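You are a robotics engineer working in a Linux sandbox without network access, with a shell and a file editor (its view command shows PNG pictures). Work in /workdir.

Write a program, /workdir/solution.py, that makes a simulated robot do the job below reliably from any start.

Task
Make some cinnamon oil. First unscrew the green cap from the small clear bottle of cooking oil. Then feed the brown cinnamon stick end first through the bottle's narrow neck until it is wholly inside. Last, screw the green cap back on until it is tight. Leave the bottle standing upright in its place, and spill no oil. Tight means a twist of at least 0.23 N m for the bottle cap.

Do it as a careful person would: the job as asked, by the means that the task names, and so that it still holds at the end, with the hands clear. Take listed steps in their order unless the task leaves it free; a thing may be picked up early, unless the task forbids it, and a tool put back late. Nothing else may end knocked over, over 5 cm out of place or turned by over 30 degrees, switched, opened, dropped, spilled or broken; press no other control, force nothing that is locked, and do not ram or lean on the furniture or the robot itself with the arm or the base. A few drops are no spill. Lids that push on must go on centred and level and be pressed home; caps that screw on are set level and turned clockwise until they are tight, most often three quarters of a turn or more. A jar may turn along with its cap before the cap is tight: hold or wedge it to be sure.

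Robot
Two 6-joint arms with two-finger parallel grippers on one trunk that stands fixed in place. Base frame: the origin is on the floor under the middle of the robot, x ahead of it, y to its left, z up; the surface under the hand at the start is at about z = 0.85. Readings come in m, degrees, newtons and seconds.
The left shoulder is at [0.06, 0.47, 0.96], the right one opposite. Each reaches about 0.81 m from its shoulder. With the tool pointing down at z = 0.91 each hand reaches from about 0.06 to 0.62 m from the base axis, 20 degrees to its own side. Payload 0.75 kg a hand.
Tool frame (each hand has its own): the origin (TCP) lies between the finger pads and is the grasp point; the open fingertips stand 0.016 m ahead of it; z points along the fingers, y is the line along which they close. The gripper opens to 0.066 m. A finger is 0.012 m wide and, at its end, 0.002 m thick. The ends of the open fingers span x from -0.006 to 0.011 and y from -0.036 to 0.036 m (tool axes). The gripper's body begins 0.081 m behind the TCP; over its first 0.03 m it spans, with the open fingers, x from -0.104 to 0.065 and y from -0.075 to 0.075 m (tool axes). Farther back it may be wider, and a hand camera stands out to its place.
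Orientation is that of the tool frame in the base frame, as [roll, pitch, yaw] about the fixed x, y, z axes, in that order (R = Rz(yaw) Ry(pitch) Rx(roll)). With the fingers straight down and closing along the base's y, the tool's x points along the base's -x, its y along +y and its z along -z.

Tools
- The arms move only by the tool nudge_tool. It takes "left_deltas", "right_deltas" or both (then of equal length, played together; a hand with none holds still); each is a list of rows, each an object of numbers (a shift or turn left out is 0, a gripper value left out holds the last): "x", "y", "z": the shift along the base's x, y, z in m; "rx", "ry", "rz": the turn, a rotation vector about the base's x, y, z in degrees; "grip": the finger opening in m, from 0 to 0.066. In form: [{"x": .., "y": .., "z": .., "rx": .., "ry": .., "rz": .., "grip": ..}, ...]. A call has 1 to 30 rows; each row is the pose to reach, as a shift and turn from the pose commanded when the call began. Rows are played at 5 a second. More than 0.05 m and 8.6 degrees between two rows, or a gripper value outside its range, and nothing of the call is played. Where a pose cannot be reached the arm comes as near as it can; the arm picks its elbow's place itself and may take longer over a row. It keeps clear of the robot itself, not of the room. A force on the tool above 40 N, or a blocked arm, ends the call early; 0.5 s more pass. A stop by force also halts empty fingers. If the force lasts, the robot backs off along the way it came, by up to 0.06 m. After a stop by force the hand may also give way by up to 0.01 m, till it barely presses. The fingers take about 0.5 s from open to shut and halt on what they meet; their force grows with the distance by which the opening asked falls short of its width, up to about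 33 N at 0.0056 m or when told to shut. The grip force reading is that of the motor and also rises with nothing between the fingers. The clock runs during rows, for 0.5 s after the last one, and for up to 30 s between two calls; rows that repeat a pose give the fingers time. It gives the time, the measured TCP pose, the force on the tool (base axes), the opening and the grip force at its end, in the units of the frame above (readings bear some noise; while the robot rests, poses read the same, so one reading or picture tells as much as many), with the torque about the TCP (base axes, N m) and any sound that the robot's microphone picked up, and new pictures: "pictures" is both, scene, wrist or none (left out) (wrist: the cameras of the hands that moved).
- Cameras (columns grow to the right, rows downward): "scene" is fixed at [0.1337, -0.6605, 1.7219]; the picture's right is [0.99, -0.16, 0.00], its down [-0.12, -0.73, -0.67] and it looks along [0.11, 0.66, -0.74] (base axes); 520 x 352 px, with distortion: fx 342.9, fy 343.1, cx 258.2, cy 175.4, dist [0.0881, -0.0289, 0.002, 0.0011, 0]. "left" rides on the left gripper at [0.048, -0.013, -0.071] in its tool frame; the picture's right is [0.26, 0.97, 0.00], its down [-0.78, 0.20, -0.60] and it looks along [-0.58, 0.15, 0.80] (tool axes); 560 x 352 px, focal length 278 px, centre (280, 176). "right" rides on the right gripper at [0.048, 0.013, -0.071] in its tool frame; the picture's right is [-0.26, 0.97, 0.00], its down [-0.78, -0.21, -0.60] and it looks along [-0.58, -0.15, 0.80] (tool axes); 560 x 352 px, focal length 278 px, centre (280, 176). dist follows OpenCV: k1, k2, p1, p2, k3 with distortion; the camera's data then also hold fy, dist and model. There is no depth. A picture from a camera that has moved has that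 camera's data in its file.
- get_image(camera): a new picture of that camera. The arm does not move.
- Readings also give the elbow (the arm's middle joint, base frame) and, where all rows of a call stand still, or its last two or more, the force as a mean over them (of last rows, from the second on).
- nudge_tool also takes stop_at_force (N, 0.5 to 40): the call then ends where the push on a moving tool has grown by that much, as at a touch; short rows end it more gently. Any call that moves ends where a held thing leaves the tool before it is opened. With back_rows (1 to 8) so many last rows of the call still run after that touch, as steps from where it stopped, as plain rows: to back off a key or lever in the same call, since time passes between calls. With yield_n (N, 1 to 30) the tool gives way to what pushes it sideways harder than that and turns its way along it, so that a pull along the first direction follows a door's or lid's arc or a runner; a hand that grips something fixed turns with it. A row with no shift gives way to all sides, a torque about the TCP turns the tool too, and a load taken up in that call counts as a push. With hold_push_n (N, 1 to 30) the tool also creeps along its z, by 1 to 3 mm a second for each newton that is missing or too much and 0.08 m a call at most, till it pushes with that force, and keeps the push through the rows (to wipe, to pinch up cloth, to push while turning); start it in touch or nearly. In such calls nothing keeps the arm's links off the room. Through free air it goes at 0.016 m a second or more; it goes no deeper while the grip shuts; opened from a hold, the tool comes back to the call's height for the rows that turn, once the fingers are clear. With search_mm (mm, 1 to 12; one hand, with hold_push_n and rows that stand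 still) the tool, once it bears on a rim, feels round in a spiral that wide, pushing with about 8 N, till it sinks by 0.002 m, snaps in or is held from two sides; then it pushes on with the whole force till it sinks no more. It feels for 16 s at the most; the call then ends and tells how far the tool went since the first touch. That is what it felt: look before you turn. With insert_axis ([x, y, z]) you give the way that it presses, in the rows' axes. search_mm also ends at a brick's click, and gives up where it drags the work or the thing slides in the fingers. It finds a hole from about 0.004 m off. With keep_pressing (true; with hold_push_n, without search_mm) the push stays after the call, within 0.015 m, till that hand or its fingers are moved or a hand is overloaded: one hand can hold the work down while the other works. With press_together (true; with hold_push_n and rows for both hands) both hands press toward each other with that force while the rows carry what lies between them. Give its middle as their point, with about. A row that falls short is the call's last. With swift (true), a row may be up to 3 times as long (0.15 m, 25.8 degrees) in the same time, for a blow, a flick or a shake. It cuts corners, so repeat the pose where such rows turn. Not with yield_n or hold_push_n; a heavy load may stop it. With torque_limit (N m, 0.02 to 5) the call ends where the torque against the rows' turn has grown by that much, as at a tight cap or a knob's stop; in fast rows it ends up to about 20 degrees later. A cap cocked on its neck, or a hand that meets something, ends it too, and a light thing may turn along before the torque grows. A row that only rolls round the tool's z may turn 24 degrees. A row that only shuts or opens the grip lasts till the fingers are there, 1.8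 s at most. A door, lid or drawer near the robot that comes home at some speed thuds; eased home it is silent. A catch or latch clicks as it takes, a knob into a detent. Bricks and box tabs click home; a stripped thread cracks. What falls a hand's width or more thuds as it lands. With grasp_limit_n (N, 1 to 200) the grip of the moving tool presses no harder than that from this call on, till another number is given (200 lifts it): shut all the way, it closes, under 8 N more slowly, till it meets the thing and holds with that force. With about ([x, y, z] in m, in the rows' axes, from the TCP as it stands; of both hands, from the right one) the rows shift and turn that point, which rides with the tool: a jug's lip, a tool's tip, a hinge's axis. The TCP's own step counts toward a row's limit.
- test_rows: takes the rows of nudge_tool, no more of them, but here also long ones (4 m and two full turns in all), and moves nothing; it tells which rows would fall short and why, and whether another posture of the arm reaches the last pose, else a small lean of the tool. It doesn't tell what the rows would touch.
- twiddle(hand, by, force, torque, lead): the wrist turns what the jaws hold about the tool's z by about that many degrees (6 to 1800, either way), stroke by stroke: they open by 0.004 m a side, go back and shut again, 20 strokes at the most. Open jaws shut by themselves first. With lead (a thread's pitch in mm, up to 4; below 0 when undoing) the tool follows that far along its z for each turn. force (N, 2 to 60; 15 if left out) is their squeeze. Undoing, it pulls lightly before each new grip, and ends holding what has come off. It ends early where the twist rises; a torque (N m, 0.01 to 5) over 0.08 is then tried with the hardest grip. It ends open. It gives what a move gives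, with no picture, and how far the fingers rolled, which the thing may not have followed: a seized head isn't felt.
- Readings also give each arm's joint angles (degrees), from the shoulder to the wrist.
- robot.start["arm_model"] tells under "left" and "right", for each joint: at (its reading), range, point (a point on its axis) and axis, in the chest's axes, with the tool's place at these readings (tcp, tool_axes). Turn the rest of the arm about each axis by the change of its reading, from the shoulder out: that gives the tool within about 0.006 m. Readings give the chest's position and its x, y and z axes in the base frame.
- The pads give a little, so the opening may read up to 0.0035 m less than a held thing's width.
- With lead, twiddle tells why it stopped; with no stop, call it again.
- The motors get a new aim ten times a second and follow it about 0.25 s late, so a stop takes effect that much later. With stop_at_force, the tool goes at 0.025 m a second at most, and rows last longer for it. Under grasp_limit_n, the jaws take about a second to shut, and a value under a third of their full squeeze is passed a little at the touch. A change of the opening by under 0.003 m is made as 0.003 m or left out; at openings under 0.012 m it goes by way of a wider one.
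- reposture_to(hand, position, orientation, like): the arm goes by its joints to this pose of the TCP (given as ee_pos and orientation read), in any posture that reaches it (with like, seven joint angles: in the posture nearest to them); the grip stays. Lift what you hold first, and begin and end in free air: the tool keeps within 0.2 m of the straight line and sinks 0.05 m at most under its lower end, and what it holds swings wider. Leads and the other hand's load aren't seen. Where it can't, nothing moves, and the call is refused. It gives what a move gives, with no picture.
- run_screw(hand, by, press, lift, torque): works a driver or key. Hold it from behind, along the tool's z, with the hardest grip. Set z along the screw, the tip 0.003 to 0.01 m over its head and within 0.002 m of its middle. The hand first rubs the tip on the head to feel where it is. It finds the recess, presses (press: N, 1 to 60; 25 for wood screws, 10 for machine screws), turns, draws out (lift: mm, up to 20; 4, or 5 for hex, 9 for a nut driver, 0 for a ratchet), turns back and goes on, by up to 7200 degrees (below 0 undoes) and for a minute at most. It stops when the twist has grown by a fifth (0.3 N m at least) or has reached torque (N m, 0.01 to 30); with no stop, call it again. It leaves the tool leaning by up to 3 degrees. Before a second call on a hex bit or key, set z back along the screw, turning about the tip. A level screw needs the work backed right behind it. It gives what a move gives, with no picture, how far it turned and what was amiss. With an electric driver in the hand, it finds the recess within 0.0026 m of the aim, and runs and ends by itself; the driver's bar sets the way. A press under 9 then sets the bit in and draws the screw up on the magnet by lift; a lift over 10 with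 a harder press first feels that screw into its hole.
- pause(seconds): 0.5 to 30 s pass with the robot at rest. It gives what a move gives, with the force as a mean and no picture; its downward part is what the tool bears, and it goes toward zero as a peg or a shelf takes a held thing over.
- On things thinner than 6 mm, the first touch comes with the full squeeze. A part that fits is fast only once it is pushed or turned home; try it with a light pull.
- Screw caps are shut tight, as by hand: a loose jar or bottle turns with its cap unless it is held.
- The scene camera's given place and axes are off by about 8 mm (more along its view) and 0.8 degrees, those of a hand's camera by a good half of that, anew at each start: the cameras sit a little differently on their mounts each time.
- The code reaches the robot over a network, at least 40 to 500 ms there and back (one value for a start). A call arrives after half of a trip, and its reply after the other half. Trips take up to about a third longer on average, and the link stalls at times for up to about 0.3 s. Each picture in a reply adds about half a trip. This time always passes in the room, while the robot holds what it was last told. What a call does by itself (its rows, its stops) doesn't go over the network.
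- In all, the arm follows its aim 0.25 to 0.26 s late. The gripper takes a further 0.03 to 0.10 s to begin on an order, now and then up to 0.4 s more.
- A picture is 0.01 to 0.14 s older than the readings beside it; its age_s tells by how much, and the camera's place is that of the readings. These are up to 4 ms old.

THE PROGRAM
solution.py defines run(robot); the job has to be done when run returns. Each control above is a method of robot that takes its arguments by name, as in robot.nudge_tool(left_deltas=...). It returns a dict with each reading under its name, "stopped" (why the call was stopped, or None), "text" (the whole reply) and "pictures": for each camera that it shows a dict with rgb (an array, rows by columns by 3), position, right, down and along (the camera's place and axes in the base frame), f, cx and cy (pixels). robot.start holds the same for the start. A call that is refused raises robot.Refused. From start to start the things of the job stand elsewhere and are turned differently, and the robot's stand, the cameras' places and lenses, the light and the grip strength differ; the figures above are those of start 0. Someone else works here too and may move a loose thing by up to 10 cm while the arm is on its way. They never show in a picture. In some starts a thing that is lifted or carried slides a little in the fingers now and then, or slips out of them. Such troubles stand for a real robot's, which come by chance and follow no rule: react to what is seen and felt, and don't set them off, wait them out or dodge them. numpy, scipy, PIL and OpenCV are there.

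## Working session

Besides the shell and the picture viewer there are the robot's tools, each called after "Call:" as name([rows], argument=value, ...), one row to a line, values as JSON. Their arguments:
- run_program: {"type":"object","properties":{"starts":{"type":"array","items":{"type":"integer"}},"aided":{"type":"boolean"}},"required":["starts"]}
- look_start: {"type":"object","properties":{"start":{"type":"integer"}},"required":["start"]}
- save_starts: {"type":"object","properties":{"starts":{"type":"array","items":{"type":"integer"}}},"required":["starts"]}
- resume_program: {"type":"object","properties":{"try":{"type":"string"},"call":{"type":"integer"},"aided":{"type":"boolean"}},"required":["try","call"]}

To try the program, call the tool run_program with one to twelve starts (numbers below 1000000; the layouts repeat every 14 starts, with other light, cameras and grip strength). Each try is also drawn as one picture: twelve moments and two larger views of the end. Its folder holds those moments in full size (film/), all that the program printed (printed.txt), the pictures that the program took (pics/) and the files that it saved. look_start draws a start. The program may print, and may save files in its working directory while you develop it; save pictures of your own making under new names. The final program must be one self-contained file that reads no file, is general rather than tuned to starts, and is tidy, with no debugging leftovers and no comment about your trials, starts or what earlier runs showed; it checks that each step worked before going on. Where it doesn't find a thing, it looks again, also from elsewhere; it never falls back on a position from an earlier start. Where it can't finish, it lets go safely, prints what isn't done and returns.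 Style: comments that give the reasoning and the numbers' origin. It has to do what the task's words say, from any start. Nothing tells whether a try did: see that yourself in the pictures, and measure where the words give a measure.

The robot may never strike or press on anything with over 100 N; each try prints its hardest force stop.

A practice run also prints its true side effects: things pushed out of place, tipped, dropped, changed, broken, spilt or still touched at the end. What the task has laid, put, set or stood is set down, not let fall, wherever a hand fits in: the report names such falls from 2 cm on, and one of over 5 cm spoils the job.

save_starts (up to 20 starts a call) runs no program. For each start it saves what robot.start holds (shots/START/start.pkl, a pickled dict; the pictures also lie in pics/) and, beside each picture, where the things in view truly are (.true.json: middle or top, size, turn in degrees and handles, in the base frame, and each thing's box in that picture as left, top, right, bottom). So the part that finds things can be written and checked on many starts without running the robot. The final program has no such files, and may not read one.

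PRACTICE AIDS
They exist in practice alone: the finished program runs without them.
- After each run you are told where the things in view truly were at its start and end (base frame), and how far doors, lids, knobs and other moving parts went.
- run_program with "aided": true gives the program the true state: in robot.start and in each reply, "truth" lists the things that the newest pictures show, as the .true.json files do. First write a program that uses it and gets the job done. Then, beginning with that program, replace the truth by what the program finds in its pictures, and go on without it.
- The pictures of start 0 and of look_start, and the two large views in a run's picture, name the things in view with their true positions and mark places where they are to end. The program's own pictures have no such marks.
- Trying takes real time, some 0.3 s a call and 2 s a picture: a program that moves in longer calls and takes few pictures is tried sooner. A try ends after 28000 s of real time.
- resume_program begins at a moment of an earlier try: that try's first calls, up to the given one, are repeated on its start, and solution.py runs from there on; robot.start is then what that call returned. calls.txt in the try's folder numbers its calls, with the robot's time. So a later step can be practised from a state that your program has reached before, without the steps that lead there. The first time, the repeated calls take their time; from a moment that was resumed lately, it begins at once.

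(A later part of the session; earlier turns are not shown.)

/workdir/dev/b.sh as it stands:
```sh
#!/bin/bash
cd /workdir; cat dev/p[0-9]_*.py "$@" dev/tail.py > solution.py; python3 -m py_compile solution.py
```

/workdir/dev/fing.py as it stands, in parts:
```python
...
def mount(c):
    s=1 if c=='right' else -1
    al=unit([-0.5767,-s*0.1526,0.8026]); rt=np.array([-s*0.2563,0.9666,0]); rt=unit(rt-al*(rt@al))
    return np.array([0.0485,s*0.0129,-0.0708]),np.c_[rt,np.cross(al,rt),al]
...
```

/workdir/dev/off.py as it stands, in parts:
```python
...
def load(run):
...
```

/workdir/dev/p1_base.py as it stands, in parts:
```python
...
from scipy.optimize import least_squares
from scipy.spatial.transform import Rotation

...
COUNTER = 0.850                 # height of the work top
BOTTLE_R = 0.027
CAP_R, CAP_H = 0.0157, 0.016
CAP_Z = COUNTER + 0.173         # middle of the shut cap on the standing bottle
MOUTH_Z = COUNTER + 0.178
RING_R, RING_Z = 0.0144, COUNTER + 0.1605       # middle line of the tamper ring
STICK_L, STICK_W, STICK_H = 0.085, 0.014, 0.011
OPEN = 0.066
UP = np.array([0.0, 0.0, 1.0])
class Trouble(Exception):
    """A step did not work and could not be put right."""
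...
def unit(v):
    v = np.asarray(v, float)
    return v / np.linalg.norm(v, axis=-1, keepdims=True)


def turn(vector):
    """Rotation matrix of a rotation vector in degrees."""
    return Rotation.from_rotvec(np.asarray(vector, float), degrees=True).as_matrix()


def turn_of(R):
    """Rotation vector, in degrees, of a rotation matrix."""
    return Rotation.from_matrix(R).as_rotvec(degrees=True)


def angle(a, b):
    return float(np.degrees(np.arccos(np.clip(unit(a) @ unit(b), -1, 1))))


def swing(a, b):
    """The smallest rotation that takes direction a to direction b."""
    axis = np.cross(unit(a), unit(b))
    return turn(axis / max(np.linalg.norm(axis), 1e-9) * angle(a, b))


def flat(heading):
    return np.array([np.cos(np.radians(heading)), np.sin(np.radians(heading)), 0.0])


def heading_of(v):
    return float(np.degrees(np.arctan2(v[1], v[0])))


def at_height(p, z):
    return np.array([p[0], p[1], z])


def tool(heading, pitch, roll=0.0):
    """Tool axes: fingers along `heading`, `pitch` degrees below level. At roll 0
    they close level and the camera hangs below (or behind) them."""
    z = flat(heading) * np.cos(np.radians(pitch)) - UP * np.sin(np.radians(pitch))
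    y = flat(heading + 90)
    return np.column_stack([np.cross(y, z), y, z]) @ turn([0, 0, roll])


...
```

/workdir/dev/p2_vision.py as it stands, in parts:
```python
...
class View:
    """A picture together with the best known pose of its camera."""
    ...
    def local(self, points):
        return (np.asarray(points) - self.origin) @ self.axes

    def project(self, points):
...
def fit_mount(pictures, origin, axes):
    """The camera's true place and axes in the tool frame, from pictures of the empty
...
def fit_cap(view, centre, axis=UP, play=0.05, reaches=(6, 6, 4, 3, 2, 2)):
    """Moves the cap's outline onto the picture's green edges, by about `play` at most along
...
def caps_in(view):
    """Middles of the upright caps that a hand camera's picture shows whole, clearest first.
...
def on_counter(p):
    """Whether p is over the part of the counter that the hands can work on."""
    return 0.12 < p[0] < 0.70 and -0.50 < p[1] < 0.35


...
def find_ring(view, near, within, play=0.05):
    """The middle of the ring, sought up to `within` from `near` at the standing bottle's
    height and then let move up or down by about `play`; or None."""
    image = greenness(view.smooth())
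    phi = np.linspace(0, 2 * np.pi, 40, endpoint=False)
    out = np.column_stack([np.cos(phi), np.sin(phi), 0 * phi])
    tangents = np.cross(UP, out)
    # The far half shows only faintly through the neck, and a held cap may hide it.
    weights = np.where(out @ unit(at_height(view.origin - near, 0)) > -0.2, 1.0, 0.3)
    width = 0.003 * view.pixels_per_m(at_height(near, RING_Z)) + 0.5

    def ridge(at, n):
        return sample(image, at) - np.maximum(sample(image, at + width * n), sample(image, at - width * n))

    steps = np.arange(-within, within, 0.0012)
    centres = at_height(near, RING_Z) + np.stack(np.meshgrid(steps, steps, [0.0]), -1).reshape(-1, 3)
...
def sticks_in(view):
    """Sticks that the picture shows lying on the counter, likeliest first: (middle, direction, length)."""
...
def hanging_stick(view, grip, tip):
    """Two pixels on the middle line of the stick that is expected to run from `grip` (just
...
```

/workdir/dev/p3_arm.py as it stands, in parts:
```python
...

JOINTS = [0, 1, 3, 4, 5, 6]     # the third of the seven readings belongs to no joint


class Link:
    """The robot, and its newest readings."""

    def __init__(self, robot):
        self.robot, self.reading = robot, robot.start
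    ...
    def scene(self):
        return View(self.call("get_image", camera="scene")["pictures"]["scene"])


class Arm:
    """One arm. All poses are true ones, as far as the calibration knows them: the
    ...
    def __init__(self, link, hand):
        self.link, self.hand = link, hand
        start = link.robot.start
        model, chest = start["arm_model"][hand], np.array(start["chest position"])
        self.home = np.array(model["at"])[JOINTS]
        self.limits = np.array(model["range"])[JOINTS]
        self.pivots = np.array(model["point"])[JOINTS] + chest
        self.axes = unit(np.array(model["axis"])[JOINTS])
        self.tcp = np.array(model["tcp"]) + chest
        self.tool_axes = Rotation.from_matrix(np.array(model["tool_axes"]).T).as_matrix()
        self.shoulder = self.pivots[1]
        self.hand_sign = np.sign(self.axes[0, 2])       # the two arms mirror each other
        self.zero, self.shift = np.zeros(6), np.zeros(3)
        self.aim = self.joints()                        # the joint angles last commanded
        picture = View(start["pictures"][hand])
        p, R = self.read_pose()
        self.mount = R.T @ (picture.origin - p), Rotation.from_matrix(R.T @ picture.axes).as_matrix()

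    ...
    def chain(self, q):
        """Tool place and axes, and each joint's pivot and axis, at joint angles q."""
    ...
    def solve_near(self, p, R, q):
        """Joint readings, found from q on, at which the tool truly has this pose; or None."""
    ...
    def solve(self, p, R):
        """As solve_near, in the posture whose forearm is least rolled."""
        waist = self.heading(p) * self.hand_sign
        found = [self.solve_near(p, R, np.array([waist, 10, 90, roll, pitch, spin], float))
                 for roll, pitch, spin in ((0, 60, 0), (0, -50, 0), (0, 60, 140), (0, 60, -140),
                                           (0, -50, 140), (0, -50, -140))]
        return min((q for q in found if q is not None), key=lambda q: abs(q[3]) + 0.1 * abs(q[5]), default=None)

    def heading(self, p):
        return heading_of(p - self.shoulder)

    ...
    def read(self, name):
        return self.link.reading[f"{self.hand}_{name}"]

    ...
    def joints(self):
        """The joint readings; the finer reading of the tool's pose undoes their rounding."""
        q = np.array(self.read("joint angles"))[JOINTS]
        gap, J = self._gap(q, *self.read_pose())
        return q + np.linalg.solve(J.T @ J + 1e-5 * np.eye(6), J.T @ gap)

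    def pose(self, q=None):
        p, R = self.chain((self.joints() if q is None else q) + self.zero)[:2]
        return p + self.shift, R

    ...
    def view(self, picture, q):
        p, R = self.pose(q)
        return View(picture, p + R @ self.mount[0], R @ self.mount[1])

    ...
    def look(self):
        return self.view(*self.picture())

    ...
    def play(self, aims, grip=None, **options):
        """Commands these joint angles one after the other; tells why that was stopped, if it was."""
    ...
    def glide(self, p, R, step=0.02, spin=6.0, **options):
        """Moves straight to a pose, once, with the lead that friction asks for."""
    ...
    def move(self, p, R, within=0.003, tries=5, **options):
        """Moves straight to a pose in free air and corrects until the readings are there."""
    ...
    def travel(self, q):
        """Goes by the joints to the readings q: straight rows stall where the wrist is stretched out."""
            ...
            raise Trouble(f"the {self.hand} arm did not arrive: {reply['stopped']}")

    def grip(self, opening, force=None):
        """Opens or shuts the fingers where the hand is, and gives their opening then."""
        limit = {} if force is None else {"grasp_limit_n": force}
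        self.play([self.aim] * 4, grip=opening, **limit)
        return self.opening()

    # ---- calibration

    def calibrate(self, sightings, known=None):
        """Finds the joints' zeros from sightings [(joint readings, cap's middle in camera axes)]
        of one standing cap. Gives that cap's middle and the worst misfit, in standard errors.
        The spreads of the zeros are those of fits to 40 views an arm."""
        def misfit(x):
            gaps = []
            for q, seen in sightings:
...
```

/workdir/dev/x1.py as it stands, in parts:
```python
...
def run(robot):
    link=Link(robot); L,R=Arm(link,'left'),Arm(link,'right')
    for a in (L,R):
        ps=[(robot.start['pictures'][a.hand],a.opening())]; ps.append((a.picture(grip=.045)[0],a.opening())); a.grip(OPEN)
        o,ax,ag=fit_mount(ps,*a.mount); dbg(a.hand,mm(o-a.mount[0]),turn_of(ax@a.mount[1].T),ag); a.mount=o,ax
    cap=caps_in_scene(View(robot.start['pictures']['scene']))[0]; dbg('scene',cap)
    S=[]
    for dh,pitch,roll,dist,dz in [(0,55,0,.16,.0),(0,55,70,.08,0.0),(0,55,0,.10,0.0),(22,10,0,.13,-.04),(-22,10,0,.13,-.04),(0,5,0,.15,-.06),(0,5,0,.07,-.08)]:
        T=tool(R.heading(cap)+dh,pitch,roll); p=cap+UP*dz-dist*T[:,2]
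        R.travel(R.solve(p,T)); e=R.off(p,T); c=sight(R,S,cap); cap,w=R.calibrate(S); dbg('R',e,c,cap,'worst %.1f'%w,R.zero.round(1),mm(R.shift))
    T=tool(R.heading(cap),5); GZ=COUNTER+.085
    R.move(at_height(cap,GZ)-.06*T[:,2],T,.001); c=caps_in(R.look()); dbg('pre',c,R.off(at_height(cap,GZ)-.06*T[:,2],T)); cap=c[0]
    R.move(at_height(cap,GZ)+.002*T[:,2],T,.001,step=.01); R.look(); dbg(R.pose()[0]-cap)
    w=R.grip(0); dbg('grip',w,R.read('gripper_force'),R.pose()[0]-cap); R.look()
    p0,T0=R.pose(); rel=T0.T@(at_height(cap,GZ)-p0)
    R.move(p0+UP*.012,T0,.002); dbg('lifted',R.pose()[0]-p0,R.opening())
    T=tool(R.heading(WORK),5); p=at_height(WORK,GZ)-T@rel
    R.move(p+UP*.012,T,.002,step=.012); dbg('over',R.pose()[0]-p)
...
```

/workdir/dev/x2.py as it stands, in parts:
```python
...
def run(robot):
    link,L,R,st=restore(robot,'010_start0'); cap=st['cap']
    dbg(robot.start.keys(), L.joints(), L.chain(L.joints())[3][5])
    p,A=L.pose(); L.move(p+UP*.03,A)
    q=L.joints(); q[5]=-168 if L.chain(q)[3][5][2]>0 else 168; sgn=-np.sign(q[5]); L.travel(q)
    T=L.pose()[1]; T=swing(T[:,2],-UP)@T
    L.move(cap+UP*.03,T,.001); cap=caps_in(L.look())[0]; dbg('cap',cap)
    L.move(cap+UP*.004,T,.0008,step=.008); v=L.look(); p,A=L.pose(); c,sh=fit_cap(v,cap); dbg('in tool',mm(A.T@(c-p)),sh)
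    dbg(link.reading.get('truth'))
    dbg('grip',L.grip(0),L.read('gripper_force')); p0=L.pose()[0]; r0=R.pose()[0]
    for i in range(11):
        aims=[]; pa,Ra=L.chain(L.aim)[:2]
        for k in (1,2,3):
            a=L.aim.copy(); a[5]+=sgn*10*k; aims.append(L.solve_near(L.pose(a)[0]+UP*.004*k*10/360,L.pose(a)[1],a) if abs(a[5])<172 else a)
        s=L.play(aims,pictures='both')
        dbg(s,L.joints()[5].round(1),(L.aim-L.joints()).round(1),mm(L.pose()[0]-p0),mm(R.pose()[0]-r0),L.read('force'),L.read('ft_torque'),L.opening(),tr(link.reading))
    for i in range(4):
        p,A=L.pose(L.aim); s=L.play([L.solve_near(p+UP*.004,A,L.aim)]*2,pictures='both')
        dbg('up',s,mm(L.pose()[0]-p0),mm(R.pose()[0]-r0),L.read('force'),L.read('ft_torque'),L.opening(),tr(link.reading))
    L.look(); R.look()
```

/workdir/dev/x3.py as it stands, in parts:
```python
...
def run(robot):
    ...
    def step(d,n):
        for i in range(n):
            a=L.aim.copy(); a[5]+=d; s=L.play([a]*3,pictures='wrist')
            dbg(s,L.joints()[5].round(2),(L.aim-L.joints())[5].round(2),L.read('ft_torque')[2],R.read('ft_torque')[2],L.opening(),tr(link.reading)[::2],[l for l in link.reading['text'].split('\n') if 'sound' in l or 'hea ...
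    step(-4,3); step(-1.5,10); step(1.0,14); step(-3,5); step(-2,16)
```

View /workdir/dev/m.png

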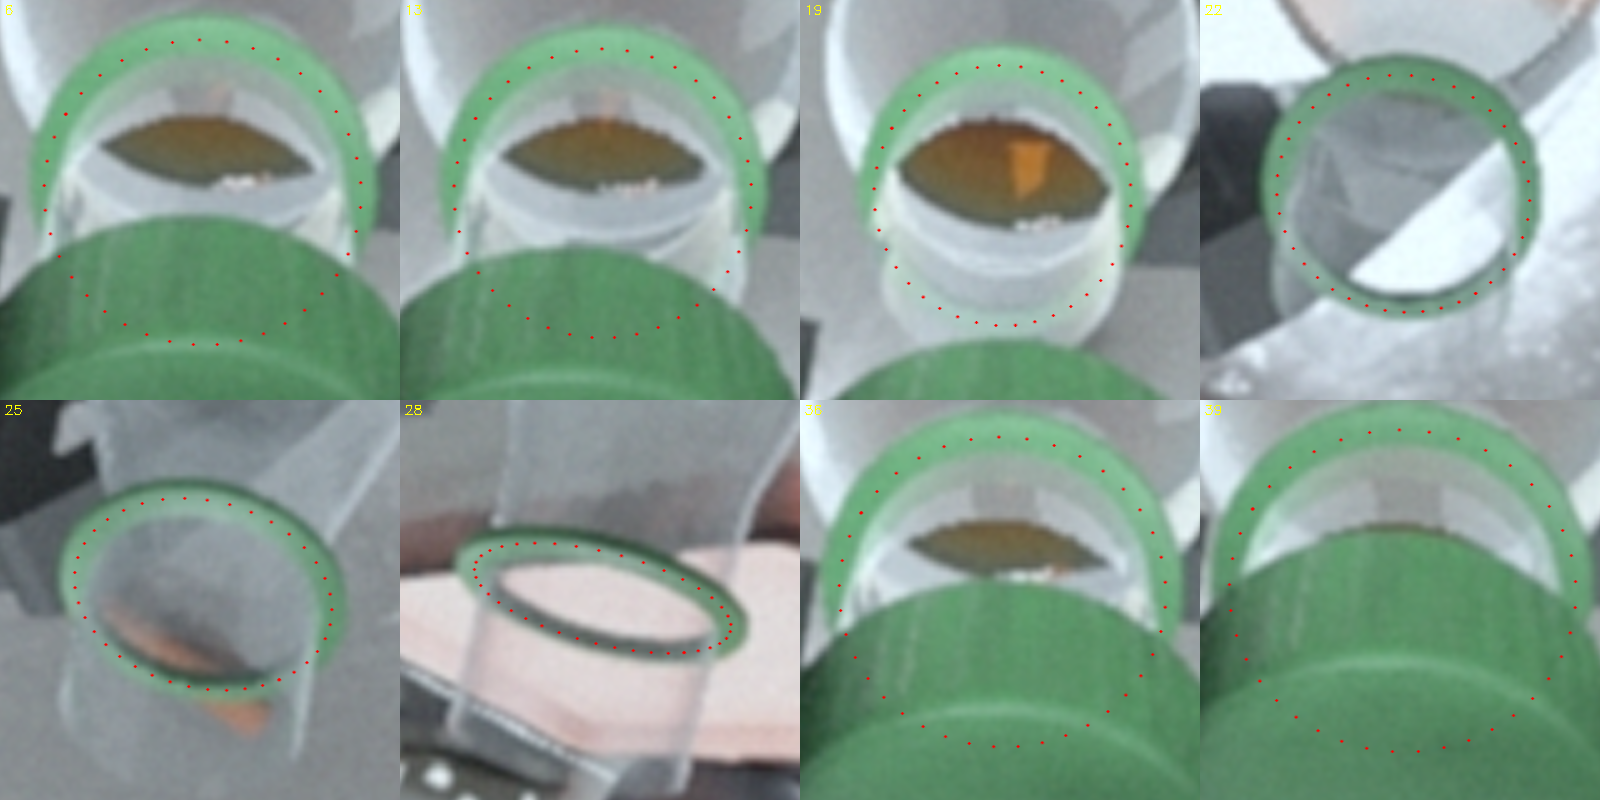

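```bash
cd /workdir; sed -i 's/COUNTER + 0.1605 /COUNTER + 0.1615 /' dev/p1_base.py; python3 - <<'E'
s=open('dev/p3_arm.py').read()
a=s.index('    # ---- calibration')
s=s[:a]+'''    def twist(self, by, step):
        """Turns the downward hand about its own axis, anticlockwise from above, rising with the thread."""
        aims = []
        for turned in np.linspace(0, by, int(np.ceil(abs(by) / step)) + 1)[1:]:
            q = self.aim + [0, 0, 0, 0, 0, turned]
            p, R = self.pose(q)
            aims.append(self.solve_near(p + UP * PITCH * turned / 360, R, q))
        if any(aim is None for aim in aims):
            raise Trouble(f"the {self.hand} wrist cannot turn any farther")
        return self.play(aims + aims[-1:] * 2)

    # ---- calibration

    def calibrate(self, sightings, known=None):
        """Finds the joints' zeros from sightings [(joint readings, cap's middle in camera axes)]
        of one standing cap. Gives that cap's middle and the worst misfit, in standard errors.
        The spreads of the zeros are those of fits to 40 views an arm."""
        def misfit(x):
            gaps = []
            for q, seen in sightings:
                p, R = self.chain(q + x[:6])[:2]
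                gap = ((at_height(x[9:11], CAP_Z) - p - x[6:9]) @ R - self.mount[0] - x[11:]) @ self.mount[1] - seen
                distance, way = np.linalg.norm(seen), unit(seen)
                # Sideways a picture is good to a pixel; the distance comes from the size, to 2 %.
                gaps.append((gap - way * (gap @ way)) / (0.0004 + 0.002 * distance)
                            + way * (gap @ way) / (0.001 + 0.013 * distance))
            place = np.zeros(2) if known is None else (x[9:11] - known[:2]) / 0.002
            sideways = 1e-4 if known is None else 0.008
            return np.concatenate(gaps + [x[:6] / [0.6, 0.8, 0.8, 3, 3, 3], x[6:9] / [sideways, sideways, 0.004],
                                          place, x[11:] / 0.0007])
        p, R = self.pose(sightings[-1][0])
        guess = np.r_[self.zero, self.shift, (p + R @ (self.mount[0] + self.mount[1] @ sightings[-1][1]))[:2], 0, 0, 0]
        fit = least_squares(misfit, guess, x_scale=np.r_[np.ones(6), np.full(8, 0.005)])
        self.zero, self.shift, self.mount_shift = fit.x[:6], fit.x[6:9], fit.x[11:]
        return at_height(fit.x[9:], CAP_Z), np.linalg.norm(fit.fun[:3 * len(sightings)].reshape(-1, 3), axis=1).max()
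'''
s=s.replace("self.zero, self.shift = np.zeros(6), np.zeros(3)\n","self.zero, self.shift, self.mount_shift = np.zeros(6), np.zeros(3), np.zeros(3)\n        self.load = np.zeros((0, 3))                    # points of a held thing, in the tool frame\n")
s=s.replace("return View(picture, p + R @ self.mount[0], R @ self.mount[1])","return View(picture, p + R @ (self.mount[0] + self.mount_shift), R @ self.mount[1])")
s=s.replace('''    def heading(self, p):
''','''    def hull(self, q):
        """Points all over the hand and what it holds, at joint readings q."""
        p, R = self.pose(q)
        return p + np.vstack([HAND, self.load]) @ R.T

    def heading(self, p):
''')
s=s.replace('''belongs to no joint
''','''belongs to no joint
# The hand in its tool frame: the body with its camera, the open fingers and the wrist.
HAND = np.array([[x, y, z] for x in np.linspace(-0.104, 0.07, 6) for y in np.linspace(-0.075, 0.075, 5) for z in (-0.081, -0.13)]
                + [[x, side * y, z] for side in (-1, 1) for x in (-0.01, 0.015)
                   for y, z in ((0.036, 0.016), (0.05, -0.015), (0.063, -0.05))]
                + [[x, y, z] for x in (-0.04, 0.04) for y in (-0.04, 0.04) for z in (-0.17, -0.22)])
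''')
open('dev/p3_arm.py','w').write(s)
s=open('dev/p1_base.py').read()
s=s.replace("RING_R, RING_Z","PITCH = 0.0044                  # the cap rises 3.3 mm over the three quarter turn of its thread\nRING_R, RING_Z")
open('dev/p1_base.py','w').write(s)
E
cat > dev/p4_job.py <<'E'


# ---------------------------------------------------------------- the job

WORK = np.array([0.33, 0.12, CAP_Z])    # the left hand reaches the cap from above here, the right one from the side
GRIP_Z = COUNTER + 0.085                # the bottle's straight wall, under its shoulder
CAP_DEPTH = 0.006                       # the cap's middle this far beyond the TCP keeps the fingertips off the ring
SPIN = 168.0                            # the last joint's range is 175 degrees either way

# Places to look from: degrees aside from the straight reach, pitch, roll, and the thing's x and z in the tool frame.
RIGHT_VIEWS = [(0, 50, 0, -0.04, 0.17), (0, 50, 70, -0.015, 0.10), (0, 50, -70, -0.015, 0.10),
               (22, 10, 0, -0.04, 0.13), (-22, 10, 0, -0.04, 0.13), (0, 5, 0, -0.06, 0.15)]
LEFT_VIEWS = [(0, 55, 0, -0.04, 0.16), (25, 55, 0, -0.01, 0.09), (-25, 55, 0, -0.01, 0.09),
              (0, 90, 0, 0, 0.10), (0, 90, 110, 0, 0.05), (0, 90, -110, 0, 0.05)]


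class Job:
    def __init__(self, robot):
        self.link = Link(robot)
        self.left, self.right = Arm(self.link, "left"), Arm(self.link, "right")
        self.bottle = None          # where the bottle stands now, at the height of its shut cap
        self.place = None           # where it belongs
        self.first_scene = View(robot.start["pictures"]["scene"])

    # ---- getting about

    def clearance(self, arm, q, other):
        """The hand's least distance from the counter, the bottle and the points `other`."""
        points = arm.hull(q)
        gaps = [points[:, 2].min() - COUNTER, cdist(points, other).min() - 0.02]
        if self.bottle is not None:
            beside = np.linalg.norm(points[:, :2] - self.bottle[:2], axis=1) - BOTTLE_R
            gaps.append(np.hypot(np.maximum(beside, 0), np.maximum(points[:, 2] - CAP_Z - CAP_H / 2, 0)).min())
        return min(gaps)

    def go(self, arm, q):
        """Goes to the joint readings q, by way of raised postures if the hand would else pass too near something."""
        partner = self.right if arm is self.left else self.left
        other, here = partner.hull(partner.joints()), arm.joints()
        routes = [[q]]
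        for rise in (0.05, 0.10, 0.16):
            vias = []
            for end in (here, q):
                p, R = arm.pose(end)
                vias.append(arm.solve_near(p + rise * (UP - 0.6 * flat(arm.heading(p))), R, end))
            routes += [route + [q] for route in (vias[:1], vias[1:], vias) if all(via is not None for via in route)]
        enough = min(0.03, self.clearance(arm, here, other), self.clearance(arm, q, other)) - 0.003

        def room(route):
            return min(enough, *(self.clearance(arm, a + share * (b - a), other)
                                 for a, b in zip([here] + route, route) for share in np.linspace(0, 1, 16)))
        route = next((route for route in routes if room(route) >= enough), None) or max(routes, key=room)
        dbg("go", arm.hand, q.round(0), len(route), "room %.3f" % room(route))
        if room(route) < min(enough, 0.008):
            raise Trouble(f"there is no free way for the {arm.hand} hand")
        for stop in route:
            arm.travel(stop)

    def reach(self, arm, p, R):
        q = arm.solve(p, R)
        if q is None:
            raise Trouble(f"the {arm.hand} hand cannot reach {np.round(p, 3)}")
        self.go(arm, q)

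    def face(self, arm, target, aside, pitch, roll, x, z):
        """Brings the target before the hand's camera, with a flatter hand where it is far off."""
        for flatter in range(0, 50, 8):
            R = tool(arm.heading(target) + aside, max(pitch - flatter, 0), roll)
            q = arm.solve(target - R @ [x, 0, z], R)
            if q is not None:
                self.go(arm, q)
                return True
        return False

    def search(self, in_scene, in_hand):
        """Places where a thing may be: by the scene camera, then by the right hand's from all over the counter."""
        yield from in_scene(self.link.scene())
        yield from in_scene(self.first_scene)
        for x, y in ((0.42, -0.08), (0.30, -0.08), (0.33, 0.10), (0.50, 0.08), (0.54, -0.10), (0.52, -0.28), (0.36, -0.28)):
            if self.face(self.right, np.array([x, y, COUNTER + 0.08]), 0, 55, 0, -0.07, 0.24):
                yield from in_hand(self.right.look())
                yield from in_scene(self.link.scene())

    # ---- calibration

    def check_cameras(self):
        for arm in (self.left, self.right):
            pictures = []
            for opening in (0.045, OPEN):
                pictures.append((arm.picture(grip=opening)[0], arm.opening()))
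            origin, axes, agree = fit_mount(pictures, *arm.mount)
            dbg(arm.hand, "mount", mm(origin - arm.mount[0]), turn_of(axes @ arm.mount[1].T).round(1), agree)
            if agree > 0.5:
                arm.mount = origin, axes

    def cap_near(self, view, near, within):
        caps = [cap for cap in caps_in(view) if abs(cap[2] - CAP_Z) < 0.04 and np.linalg.norm((cap - near)[:2]) < within]
        return caps[0] if caps else None

    def survey(self, arm, cap, views, known=None):
        """Looks at the cap from several sides, which calibrates the arm and places the cap; None if
        it isn't there. Views that don't agree mean that the bottle was moved in between: begin anew."""
        for _ in range(3):
            sightings, worst = [], 0
            for number, place in enumerate(views):
                if not self.face(arm, cap, *place):
                    continue
                picture, q = arm.picture()
                view = arm.view(picture, q)
                seen = self.cap_near(view, cap, 0.15)
                if seen is None:
                    dbg("no cap")
                    if number == 0 or len(sightings) < number - 1:
                        return None
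                    continue
                before = arm.zero, arm.shift, arm.mount_shift
                sightings.append((q, view.local(seen)))
                cap, worst = arm.calibrate(sightings, known)
                dbg(arm.hand, mm(seen), mm(cap), "worst %.1f" % worst, arm.zero.round(1), mm(arm.shift), mm(arm.mount_shift))
                if worst > 5:
                    (arm.zero, arm.shift, arm.mount_shift), cap = before, at_height(seen, CAP_Z)
                self.bottle = cap
                if worst > 5:
                    break
            if worst <= 5 and len(sightings) >= 3:
                return cap
        return None

    # ---- the bottle

    def find_bottle(self):
        for guess in self.search(caps_in_scene, lambda view: [c for c in caps_in(view) if on_counter(c)]):
            self.bottle = at_height(guess, CAP_Z)
            dbg("guess", mm(guess))
            if self.survey(self.right, self.bottle, RIGHT_VIEWS) is not None:
                return
        raise Trouble("the bottle with the green cap was not found")

    def take_bottle(self, find):
        """Grips the bottle from the side with the right hand. `find` places it in a view."""
        arm = self.right
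        for _ in range(5):
            R = tool(arm.heading(self.bottle), 5)
            before = at_height(self.bottle, GRIP_Z) - 0.065 * R[:, 2]
            if np.any(np.array(arm.off(before, R)) > [0.02, 5]):
                self.reach(arm, before, R)
            arm.move(before, R, 0.0015)
            seen = find(arm.look())
            if seen is None:
                return False
            moved, self.bottle = np.linalg.norm((seen - self.bottle)[:2]), at_height(seen, CAP_Z)
            dbg("before bottle", mm(seen), "moved", mm(moved))
            if moved < 0.006:
                break
        else:
            return False
        # The open fingers clear the bottle by 6 mm a side, so line up first and go in straight.
        hold = at_height(self.bottle, GRIP_Z) + 0.002 * R[:, 2]
        arm.move(hold - 0.055 * R[:, 2], R, 0.001)
        arm.move(hold, R, 0.001, step=0.008)
        width = arm.grip(0.0, 200)
        dbg("bottle grip", width, arm.read("gripper_force"), mm(arm.pose()[0] - hold))
        if 0.044 < width < 0.056:
            return True
        self.leave_bottle()
        return False

    def leave_bottle(self):
        self.right.grip(OPEN)
        p, R = self.right.pose()
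        self.right.move(p - 0.075 * R[:, 2], R, 0.006, step=0.012)

    def carry_bottle(self, goal):
        """Carries the gripped bottle just over the counter, high enough to pass over the stick."""
        arm = self.right
        p, R = arm.pose()
        held = R.T @ (at_height(self.bottle, GRIP_Z) - p)
        arm.move(p + 0.017 * UP, R, 0.003, step=0.006)
        R = turn(UP * (arm.heading(goal) - heading_of(R[:, 2]))) @ R
        p = at_height(goal, GRIP_Z) - R @ held
        arm.move(p + 0.016 * UP, R, 0.003, step=0.012)
        arm.move(p + 0.006 * UP, R, 0.002, step=0.004)
        for _ in range(2):
            arm.glide(p - 0.003 * UP, R, step=0.004)
        p, R = arm.pose()
        self.bottle = at_height(p + R @ held, CAP_Z)
        dbg("set down", mm(p + R @ held), arm.opening(), truth())

    def fetch_bottle(self):
        for _ in range(3):
            self.find_bottle()
            if self.take_bottle(lambda view: self.cap_near(view, self.bottle, 0.15)):
                break
        else:
            raise Trouble("the bottle could not be gripped")
        self.place = self.bottle
        self.carry_bottle(WORK)

    def return_bottle(self):
        self.carry_bottle(self.place)
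        self.leave_bottle()
        seen = self.cap_near(self.right.look(), self.place, 0.15)
        dbg("end", mm(seen), mm(self.place), truth())

    # ---- the cap

    def over_cap(self, p, spin):
        """Joint readings that put the left hand straight down at p with its last joint at `spin`."""
        q = self.left.solve(p, tool(self.left.heading(p), 90))
        if q is None:
            raise Trouble("the left hand cannot reach the cap from above")
        q[5] = spin
        return q

    def cap_in_fingers(self):
        """The standing cap's middle in the frame of the left hand, whose open fingers are round it."""
        view = self.left.look()
        p, R = self.left.pose()
        cap, share = fit_cap(view, at_height(p, CAP_Z), play=1e-4)
        dbg("cap in fingers", mm(R.T @ (cap - p)), round(share, 2))
        if share < 0.5:
            raise Trouble("the cap is not between the left hand's fingers")
        return R.T @ (cap - p)

    def grip_cap(self, spin):
        """Grips the cap on the bottle with the wrist at `spin`, and right on the wrist's axis: else turning
        would drag the bottle round. Seen before and after a half turn, that axis lies midway."""
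        arm = self.left
        q = self.over_cap(self.bottle + 0.035 * UP, spin - np.sign(spin) * 180)
        self.go(arm, q)
        R = arm.pose(q)[1]
        seen = self.cap_near(arm.look(), self.bottle, 0.03)
        if seen is None:
            raise Trouble("the cap is not on the bottle")
        arm.move(at_height(seen, CAP_Z + CAP_DEPTH), R, 0.001, step=0.008)
        first = self.cap_in_fingers()
        arm.play([arm.aim + [0, 0, 0, 0, 0, np.sign(spin) * turned] for turned in range(20, 181, 20)])
        off = self.cap_in_fingers()
        axis, R = (first + off) / 2 * [1, 1, 0], R @ turn([0, 0, 180])
        for _ in range(4):
            if np.linalg.norm((off - axis)[:2]) < 0.0006:
                break
            arm.move(at_height(arm.pose()[0] + R @ (off - axis), CAP_Z + CAP_DEPTH), R, 0.0005, tries=2)
            off = self.cap_in_fingers()
        self.axis = axis
        width = arm.grip(0.0, 200)
        dbg("cap grip", width, arm.read("gripper_force"), mm(axis), truth())
        if not 0.026 < width < 0.034:
            raise Trouble("the fingers did not close on the cap")

    def unscrew(self):
        arm = self.left
        if self.survey(arm, self.bottle, LEFT_VIEWS, self.bottle) is None:
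            raise Trouble("the left hand's camera does not see the cap")
        for _ in range(3):
            self.grip_cap(-SPIN)
            arm.twist(30, 4)
            dbg("broke", arm.read("ft_torque"), arm.opening(), truth())
            arm.twist(SPIN - arm.aim[5], 12)
            dbg("turned", arm.read("ft_torque"), arm.opening(), truth())
            (p, R), bottle_height = arm.pose(), self.right.pose()[0][2]
            arm.glide(p + 0.012 * UP, R, step=0.003)
            risen, dragged = arm.pose()[0][2] - p[2], self.right.pose()[0][2] - bottle_height
            dbg("pull", mm(risen), mm(dragged), arm.opening(), truth())
            if risen - dragged > 0.006 and arm.opening() > 0.026:
                break
            arm.glide(p, R, step=0.003)
            arm.grip(OPEN)
            arm.move(p + 0.03 * UP, R)
        else:
            raise Trouble("the cap did not come off")
        arm.move(p + 0.06 * UP, R, step=0.008)
        view = arm.look()
        ring = find_ring(view, self.bottle, 0.015, play=0.002)
        if ring is None:
            raise Trouble("the open neck is not seen under the lifted cap")
        self.bottle = at_height(ring, CAP_Z)
        self.held_cap()

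    def held_cap(self):
        """The middle and the upward axis of the cap in the left hand, in its tool frame."""
        view = self.left.look()
        p, R = self.left.pose()
        cap, share = fit_cap(view, p + R @ [0, 0, CAP_DEPTH], -R[:, 2])
        dbg("held cap", mm(R.T @ (cap - p)), round(share, 2), self.left.opening(), truth())
        return R.T @ (cap - p), -UP

    def screw_on(self):
        arm = self.left
        self.watch(0)
        if not self.take_bottle(lambda view: find_ring(view, self.bottle, 0.03, play=0.002)):
            raise Trouble("the open bottle could not be gripped")
        q = self.over_cap(self.bottle + 0.06 * UP, SPIN)
        self.go(arm, q)
        R = arm.pose(q)[1]
        self.held_cap()
        for height in (0.055, 0.04, 0.04):
            arm.move(self.bottle + height * UP, R, 0.0007, tries=3)
            ring = find_ring(arm.look(), self.bottle, 0.015, play=1e-4)
            if ring is None:
                raise Trouble("the open neck is not seen under the cap")
            self.bottle = at_height(ring - R @ self.axis, CAP_Z)
        seat = self.bottle + (CAP_DEPTH + 0.75 * PITCH) * UP
        arm.move(seat + 0.013 * UP, R, 0.0007, step=0.006)
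        dbg("over seat", mm(arm.pose()[0] - seat), truth())
        for _ in range(2):
            arm.glide(seat - 0.003 * UP, R, step=0.003)
        dbg("seated", mm(arm.pose()[0] - seat), truth())
        torques = []
        for by in (100, 110):
            arm.twist(-by, 10)
            torques.append(arm.read("ft_torque")[2])
        since = 0
        while arm.aim[5] > -SPIN and since < 28 and torques[-1] < 0.56:
            step = 4 if since else 8
            arm.twist(-step, 4)
            torques.append(arm.read("ft_torque")[2])
            since += step * (since > 0 or torques[-1] > 0.27)
        dbg("tight", torques, arm.joints()[5], arm.opening(), truth())
        arm.grip(OPEN)
        p, R = arm.pose()
        arm.move(p + 0.04 * UP, R, 0.005)
        dbg("shut", mm(self.cap_near(arm.look(), self.bottle, 0.03)), truth())
        self.go(arm, arm.home)

    # ---- the stick

    def find_stick(self):
        """The lying stick's middle and direction, seen closely by the right hand's camera."""
        for middle, _, _ in self.search(sticks_in, sticks_in):
            dbg("stick guess", mm(middle))
            if self.face(self.right, middle, 0, 75, 0, -0.04, 0.17):
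                for seen, way, length in sticks_in(self.right.look()):
                    dbg("stick", mm(seen), heading_of(way), mm(length))
                    return seen, way
        raise Trouble("the cinnamon stick was not found")

    def stick_grip(self, middle, way):
        """How to grip the stick by one end: the pose, and the direction of its free end."""
        arm, other = self.right, self.left.hull(self.left.joints())
        choices = []
        for lean in (10, 18, 0):
            for free in (way, -way):
                R = tool(heading_of(free), 90 - lean)
                pinch = middle - (STICK_L / 2 - 0.009) * free
                p = pinch - R @ [0.004, 0, 0.0115]
                p[2] = COUNTER + 0.001 - (R @ [0.0093, 0, 0.016])[2]
                qs = [arm.solve(p - back * R[:, 2], R) for back in (0, 0.055)]
                if all(q is not None and q[2] > 15 for q in qs) and self.clearance(arm, qs[1], other) > 0.015:
                    choices.append((abs(qs[0][5]) + 8 * abs(lean - 10), p, R, free))
        if not choices:
            raise Trouble("the cinnamon stick is out of reach")
        return min(choices, key=lambda choice: choice[0])[1:]

    def take_stick(self):
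        arm = self.right
        middle, way = self.find_stick()
        for _ in range(4):
            p, R, free = self.stick_grip(middle, way)
            self.reach(arm, p - 0.055 * R[:, 2], R)
            seen = sticks_in(arm.look())
            if not seen:
                return False
            moved, (middle, way, length) = np.linalg.norm(seen[0][0] - middle), seen[0]
            dbg("stick close", mm(middle), heading_of(way), mm(length), mm(moved), truth())
            if moved < 0.008:
                break
        p, R, free = self.stick_grip(middle, way)
        if arm.off(p, R)[1] > 20:
            self.reach(arm, p - 0.055 * R[:, 2], R)
        arm.move(p - 0.02 * R[:, 2], R, 0.0015, grip=0.036, step=0.01)
        arm.look()
        for _ in range(2):
            arm.glide(p, R, step=0.005)
        dbg("down", mm(arm.pose()[0] - p), (arm.aim - arm.joints()).round(1), arm.read("force"))
        width = arm.grip(0.0, 15)
        p, R = arm.pose()
        self.stick = R.T @ (middle + STICK_L / 2 * free - p), R.T @ free
        arm.load = self.stick[0] - np.outer([0, 0.03], self.stick[1])
        arm.move(p + 0.05 * UP, R, 0.008, step=0.01)
        arm.look()
        dbg("stick grip", width, arm.opening(), arm.read("gripper_force"), mm(self.stick[0]), truth())
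        return 0.007 < arm.opening() < 0.017

    def watch(self, aside):
        """Has the left hand's camera look at the bottle's mouth from the side, past the cap in its fingers."""
        if not self.face(self.left, at_height(self.bottle, MOUTH_Z + 0.025), aside, 25, 90, 0, 0.12):
            raise Trouble("the left hand cannot look at the bottle's mouth")

    def stick_pose(self, height):
        """The right hand's pose that hangs the stick upright with its end `height` over the mouth."""
        tip, way = self.stick
        R = tool(self.right.heading(self.bottle) + 30, 10, 180)
        R = swing(R @ way, -UP) @ R
        return at_height(self.bottle, MOUTH_Z + height) - R @ tip, R

    def sight_stick(self):
        """The held stick as the left camera sees it: the plane through its middle line and the ray to its end.
        The camera is placed by the ring, so that all is relative to the mouth."""
        view = self.left.look()
        ring = find_ring(view, self.bottle, 0.015, play=0.002)
        if ring is None:
            return None
        view.origin = view.origin + at_height(self.bottle, RING_Z) - ring
        p, R = self.right.pose()
        tip, way = p + R @ self.stick[0], R @ self.stick[1]
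        pixels = hanging_stick(view, tip - 0.055 * way, tip)
        keep("stick", pixels=pixels, guess=view.project(np.array([tip - 0.055 * way, tip])), ring=ring)
        if pixels is None:
            return None
        rays = view.ray(pixels) @ R
        return (view.origin - p) @ R, unit(np.cross(*rays)), rays[1]

    def place_stick(self, sights):
        """Fits the stick's end and direction, in the right hand's frame, to the sights."""
        tip, way = self.stick

        def misfit(x):
            end, gaps = tip + x[:3], []
            for eye, normal, ray in sights:
                gaps += [(end - eye) @ normal / 0.0003, unit(way + x[3:]) @ normal / 0.01,
                         (end - eye) @ np.cross(normal, ray) / 0.002]
            return np.r_[gaps, x[:3] / 0.01, x[3:] / 0.2]
        fit = least_squares(misfit, np.zeros(6), x_scale=0.01)
        self.stick = tip + fit.x[:3], unit(way + fit.x[3:])
        dbg("stick fit", mm(fit.x[:3]), angle(way, self.stick[1]), fit.fun[:-6].round(1), truth())

    def put_stick_in(self):
        arm = self.right
        self.watch(-25)
        self.leave_bottle()
        for _ in range(3):
            if self.take_stick():
                break
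            arm.grip(OPEN)
        else:
            raise Trouble("the cinnamon stick could not be picked up")
        mark(self, "stick_in_hand")
        self.stick_in_hand()

    def stick_in_hand(self):
        arm = self.right
        p, R = self.stick_pose(0.03)
        self.reach(arm, p - 0.07 * flat(heading_of(R[:, 2])) + 0.01 * UP, R)
        arm.move(p, R)
        side = -25
        for height in (0.015, 0.008):
            sights = [self.sight_stick()]
            side = -side
            self.watch(side)
            sights.append(self.sight_stick())
            if None in sights:
                raise Trouble("the stick is not seen over the mouth")
            self.place_stick(sights)
            arm.move(*self.stick_pose(height), 0.0007, step=0.006)
        for height in (-0.012, -0.05):
            arm.move(*self.stick_pose(height), 0.001, tries=2, step=0.005)
            self.sight_stick()
            dbg("in", height, mm(arm.pose()[0] - self.stick_pose(height)[0]), truth())
        arm.grip(0.04)
        arm.load = np.zeros((0, 3))
        self.left.look()
        p, R = arm.pose()
        arm.move(p + 0.03 * UP - 0.08 * flat(heading_of(R[:, 2])), R, 0.008, grip=OPEN)
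        self.left.look()
        dbg("dropped", truth())


STEPS = [(Job.check_cameras, "checking the cameras"),
         (Job.fetch_bottle, "taking hold of the bottle"),
         (Job.unscrew, "unscrewing the cap"),
         (Job.put_stick_in, "putting the cinnamon stick in"),
         (Job.screw_on, "screwing the cap on"),
         (Job.return_bottle, "standing the bottle in its place")]


def run(robot):
    job = Job(robot)
    for step, _ in STEPS:
        mark(job, step.__name__)
        step(job)
E
sed -i 's/^from scipy.spatial.transform/from scipy.spatial.distance import cdist\nfrom scipy.spatial.transform/' dev/p1_base.py
cat > dev/tail.py <<'E'

import pickle as _pk, builtins as _bi, traceback as _tb, copy as _cp
_LOG=[]; _NOW=[0.]; _CALLS=[0]; _TRUTH=[None]; _MARKS={}
def mm(v): return None if v is None else np.round(np.asarray(v)*1e3,1)
def truth():
    t=_TRUTH[0] or []
    return ' '.join('%s(%d,%d,%d y%d t%d)'%(x['name'][:3],*np.round(np.array(x['centre'])*1e3),x['yaw'],x['tilt']) for x in t if ('cinn' in x['name'] or 'cooking' in x['name'] or (x['name']=='bottle cap' and abs(x['size'][0]-.032)<.0011 and abs(x['size'][2]-.016)<.0011)))
class _Spy:
    def __init__(s,r): s._r=r; s.start=r.start; s.Refused=r.Refused; _LOG.append(('start',{},dict(r.start)))
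    def __getattr__(s,n):
        f=getattr(s._r,n)
        def g(**kw):
            _CALLS[0]+=1
            r=f(**kw); _LOG.append((n,kw,dict(r))); _NOW[0]=r.get('t',_NOW[0]); _TRUTH[0]=r.get('truth',_TRUTH[0])
            if r.get('stopped'): dbg('STOPPED',n,r['stopped'][:150])
            for l in r.get('text','').split('\n'):
                if l.startswith(('sound','heard','micro')): dbg('SOUND',l)
            return r
        return g
_OUT=open('dbg.txt','w')
def dbg(*a):
    np.set_printoptions(suppress=True,linewidth=200,precision=4,legacy='1.25')
    _bi.print('[%d %.0fs]'%(len(_LOG)-1,_NOW[0]),*a,file=_OUT,flush=True)
def keep(tag,**kw): _LOG.append(('keep',dict(kw,tag=tag),{}))
def mark(job,name):
    dbg('=====',name,'call',_CALLS[0])
    strip=lambda o:_cp.deepcopy({k:v for k,v in o.__dict__.items() if k not in('link','left','right','first_scene')})
    _MARKS[name]=dict(job=strip(job),left=strip(job.left),right=strip(job.right),calls=_CALLS[0],start=job.link.robot.start)
_run=run
def _resume(robot):
    run_,name=RESUME[:2]; m=_pk.load(open(f'/workdir/runs/{run_}/marks.pkl','rb'))[name]
    now=robot.start; robot.start=m['start']; job=Job(robot); job.link.reading=now; _CALLS[0]=m['calls']
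    job.__dict__.update(m['job']); job.left.__dict__.update(m['left']); job.right.__dict__.update(m['right'])
    for n in RESUME[2:]:
        mark(job,n); (getattr(job,n) if hasattr(job,n) else lambda: globals()[n](job))()
def run(robot):
    try: (_resume if 'RESUME' in globals() else _run)(_Spy(robot))
    except Exception: dbg(_tb.format_exc()); raise
    finally: _pk.dump(_LOG,open('log.pkl','wb')); _pk.dump(_MARKS,open('marks.pkl','wb'))
_view=Arm.view
def _v(s,pic,q):
    v=_view(s,pic,q); p,R=s.pose(q); keep('view',hand=s.hand,origin=v.origin,axes=v.axes,q=q,p=p,R=R,pic=pic,zero=s.zero.copy(),opening=s.opening(),t=_NOW[0]); return v
Arm.view=_v
E
dev/b.sh
```

```text
(no output)
```

Call:
run_program(starts=[0], aided=true)

```text
start 0: the program crashed; ended at 110 s after 67 calls; force stops 0; side effects: oil is still touched; oil/cap is still touched; picture: runs/014_start0/film.png
truly, at the start (base frame, m): cooking oil bottle middle [0.305, 0.061, 0.939], turned -155.0 degrees; cinnamon stick middle [0.459, -0.028, 0.856], turned 14.0 degrees; saucepan lid middle [0.5, 0.717, 0.965], turned 90.0 degrees; teaspoon middle [0.54, -0.54, 0.857], turned 90.0 degrees; dahlia middle [0.66, 0.388, 0.952], turned -1.0 degrees; bottle cap middle [0.305, 0.061, 1.023], turned -155.0 degrees; bud vase middle [0.633, 0.4, 0.917], turned 0.0 degrees; saucepan middle [0.5, 0.8, 0.899], turned 90.0 degrees; bottle cap middle [0.569, 0.18, 0.961], turned 0.0 degrees
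truly, at the end (base frame, m): cooking oil bottle middle [0.328, 0.126, 0.939], turned -153.0 degrees; cinnamon stick middle [0.459, -0.028, 0.856], turned 14.0 degrees; bottle cap middle [0.328, 0.126, 1.088], turned -178.0 degrees; bottle cap middle [0.569, 0.18, 0.961], turned 0.0 degrees; chilli sauce bottle middle [0.569, 0.18, 0.908], turned 0.0 degrees; ceramic pot middle [0.703, -0.015, 0.902], turned 80.0 degrees; bud vase middle [0.633, 0.4, 0.917], turned 0.0 degrees; dahlia middle [0.66, 0.388, 0.952], turned -1.0 degrees
Traceback (most recent call last):
  File "solution.py", line 1202, in run
    try: (_resume if 'RESUME' in globals() else _run)(_Spy(robot))
         ~~~~~~~~~~~~~~~~~~~~~~~~~~~~~~~~~~~~~~~~~~~~^^^^^^^^^^^^^
  File "solution.py", line 1165, in run
    step(job)
    ~~~~^^^^^
  File "solution.py", line 1114, in put_stick_in
    self.watch(-25)
    ~~~~~~~~~~^^^^^
  File "solution.py", line 1071, in watch
    if not self.face(self.left, at_height(self.bottle, MOUTH_Z + 0.025), aside, 25, 90, 0, 0.12):
           ~~~~~~~~~^^^^^^^^^^^^^^^^^^^^^^^^^^^^^^^^^^^^^^^^^^^^^^^^^^^^^^^^^^^^^^^^^^^^^^^^^^^^
  File "solution.py", line 755, in face
    self.go(arm, q)
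    ~~~~~~~^^^^^^^^
  File "solution.py", line 741, in go
    arm.travel(stop)
    ~~~~~~~~~~^^^^^^
  File "solution.py", line 637, in travel
    reply = self.link.call("reposture_to", hand=self.hand, position=p.tolist(), orientation=orientation.tolist(),
  File "solution.py", line 451, in call
    raise Trouble(f"the robot refused {control}: {refusal}") from None
<run_path>.Trouble: the robot refused reposture_to: it found no way there; nothing moved
```

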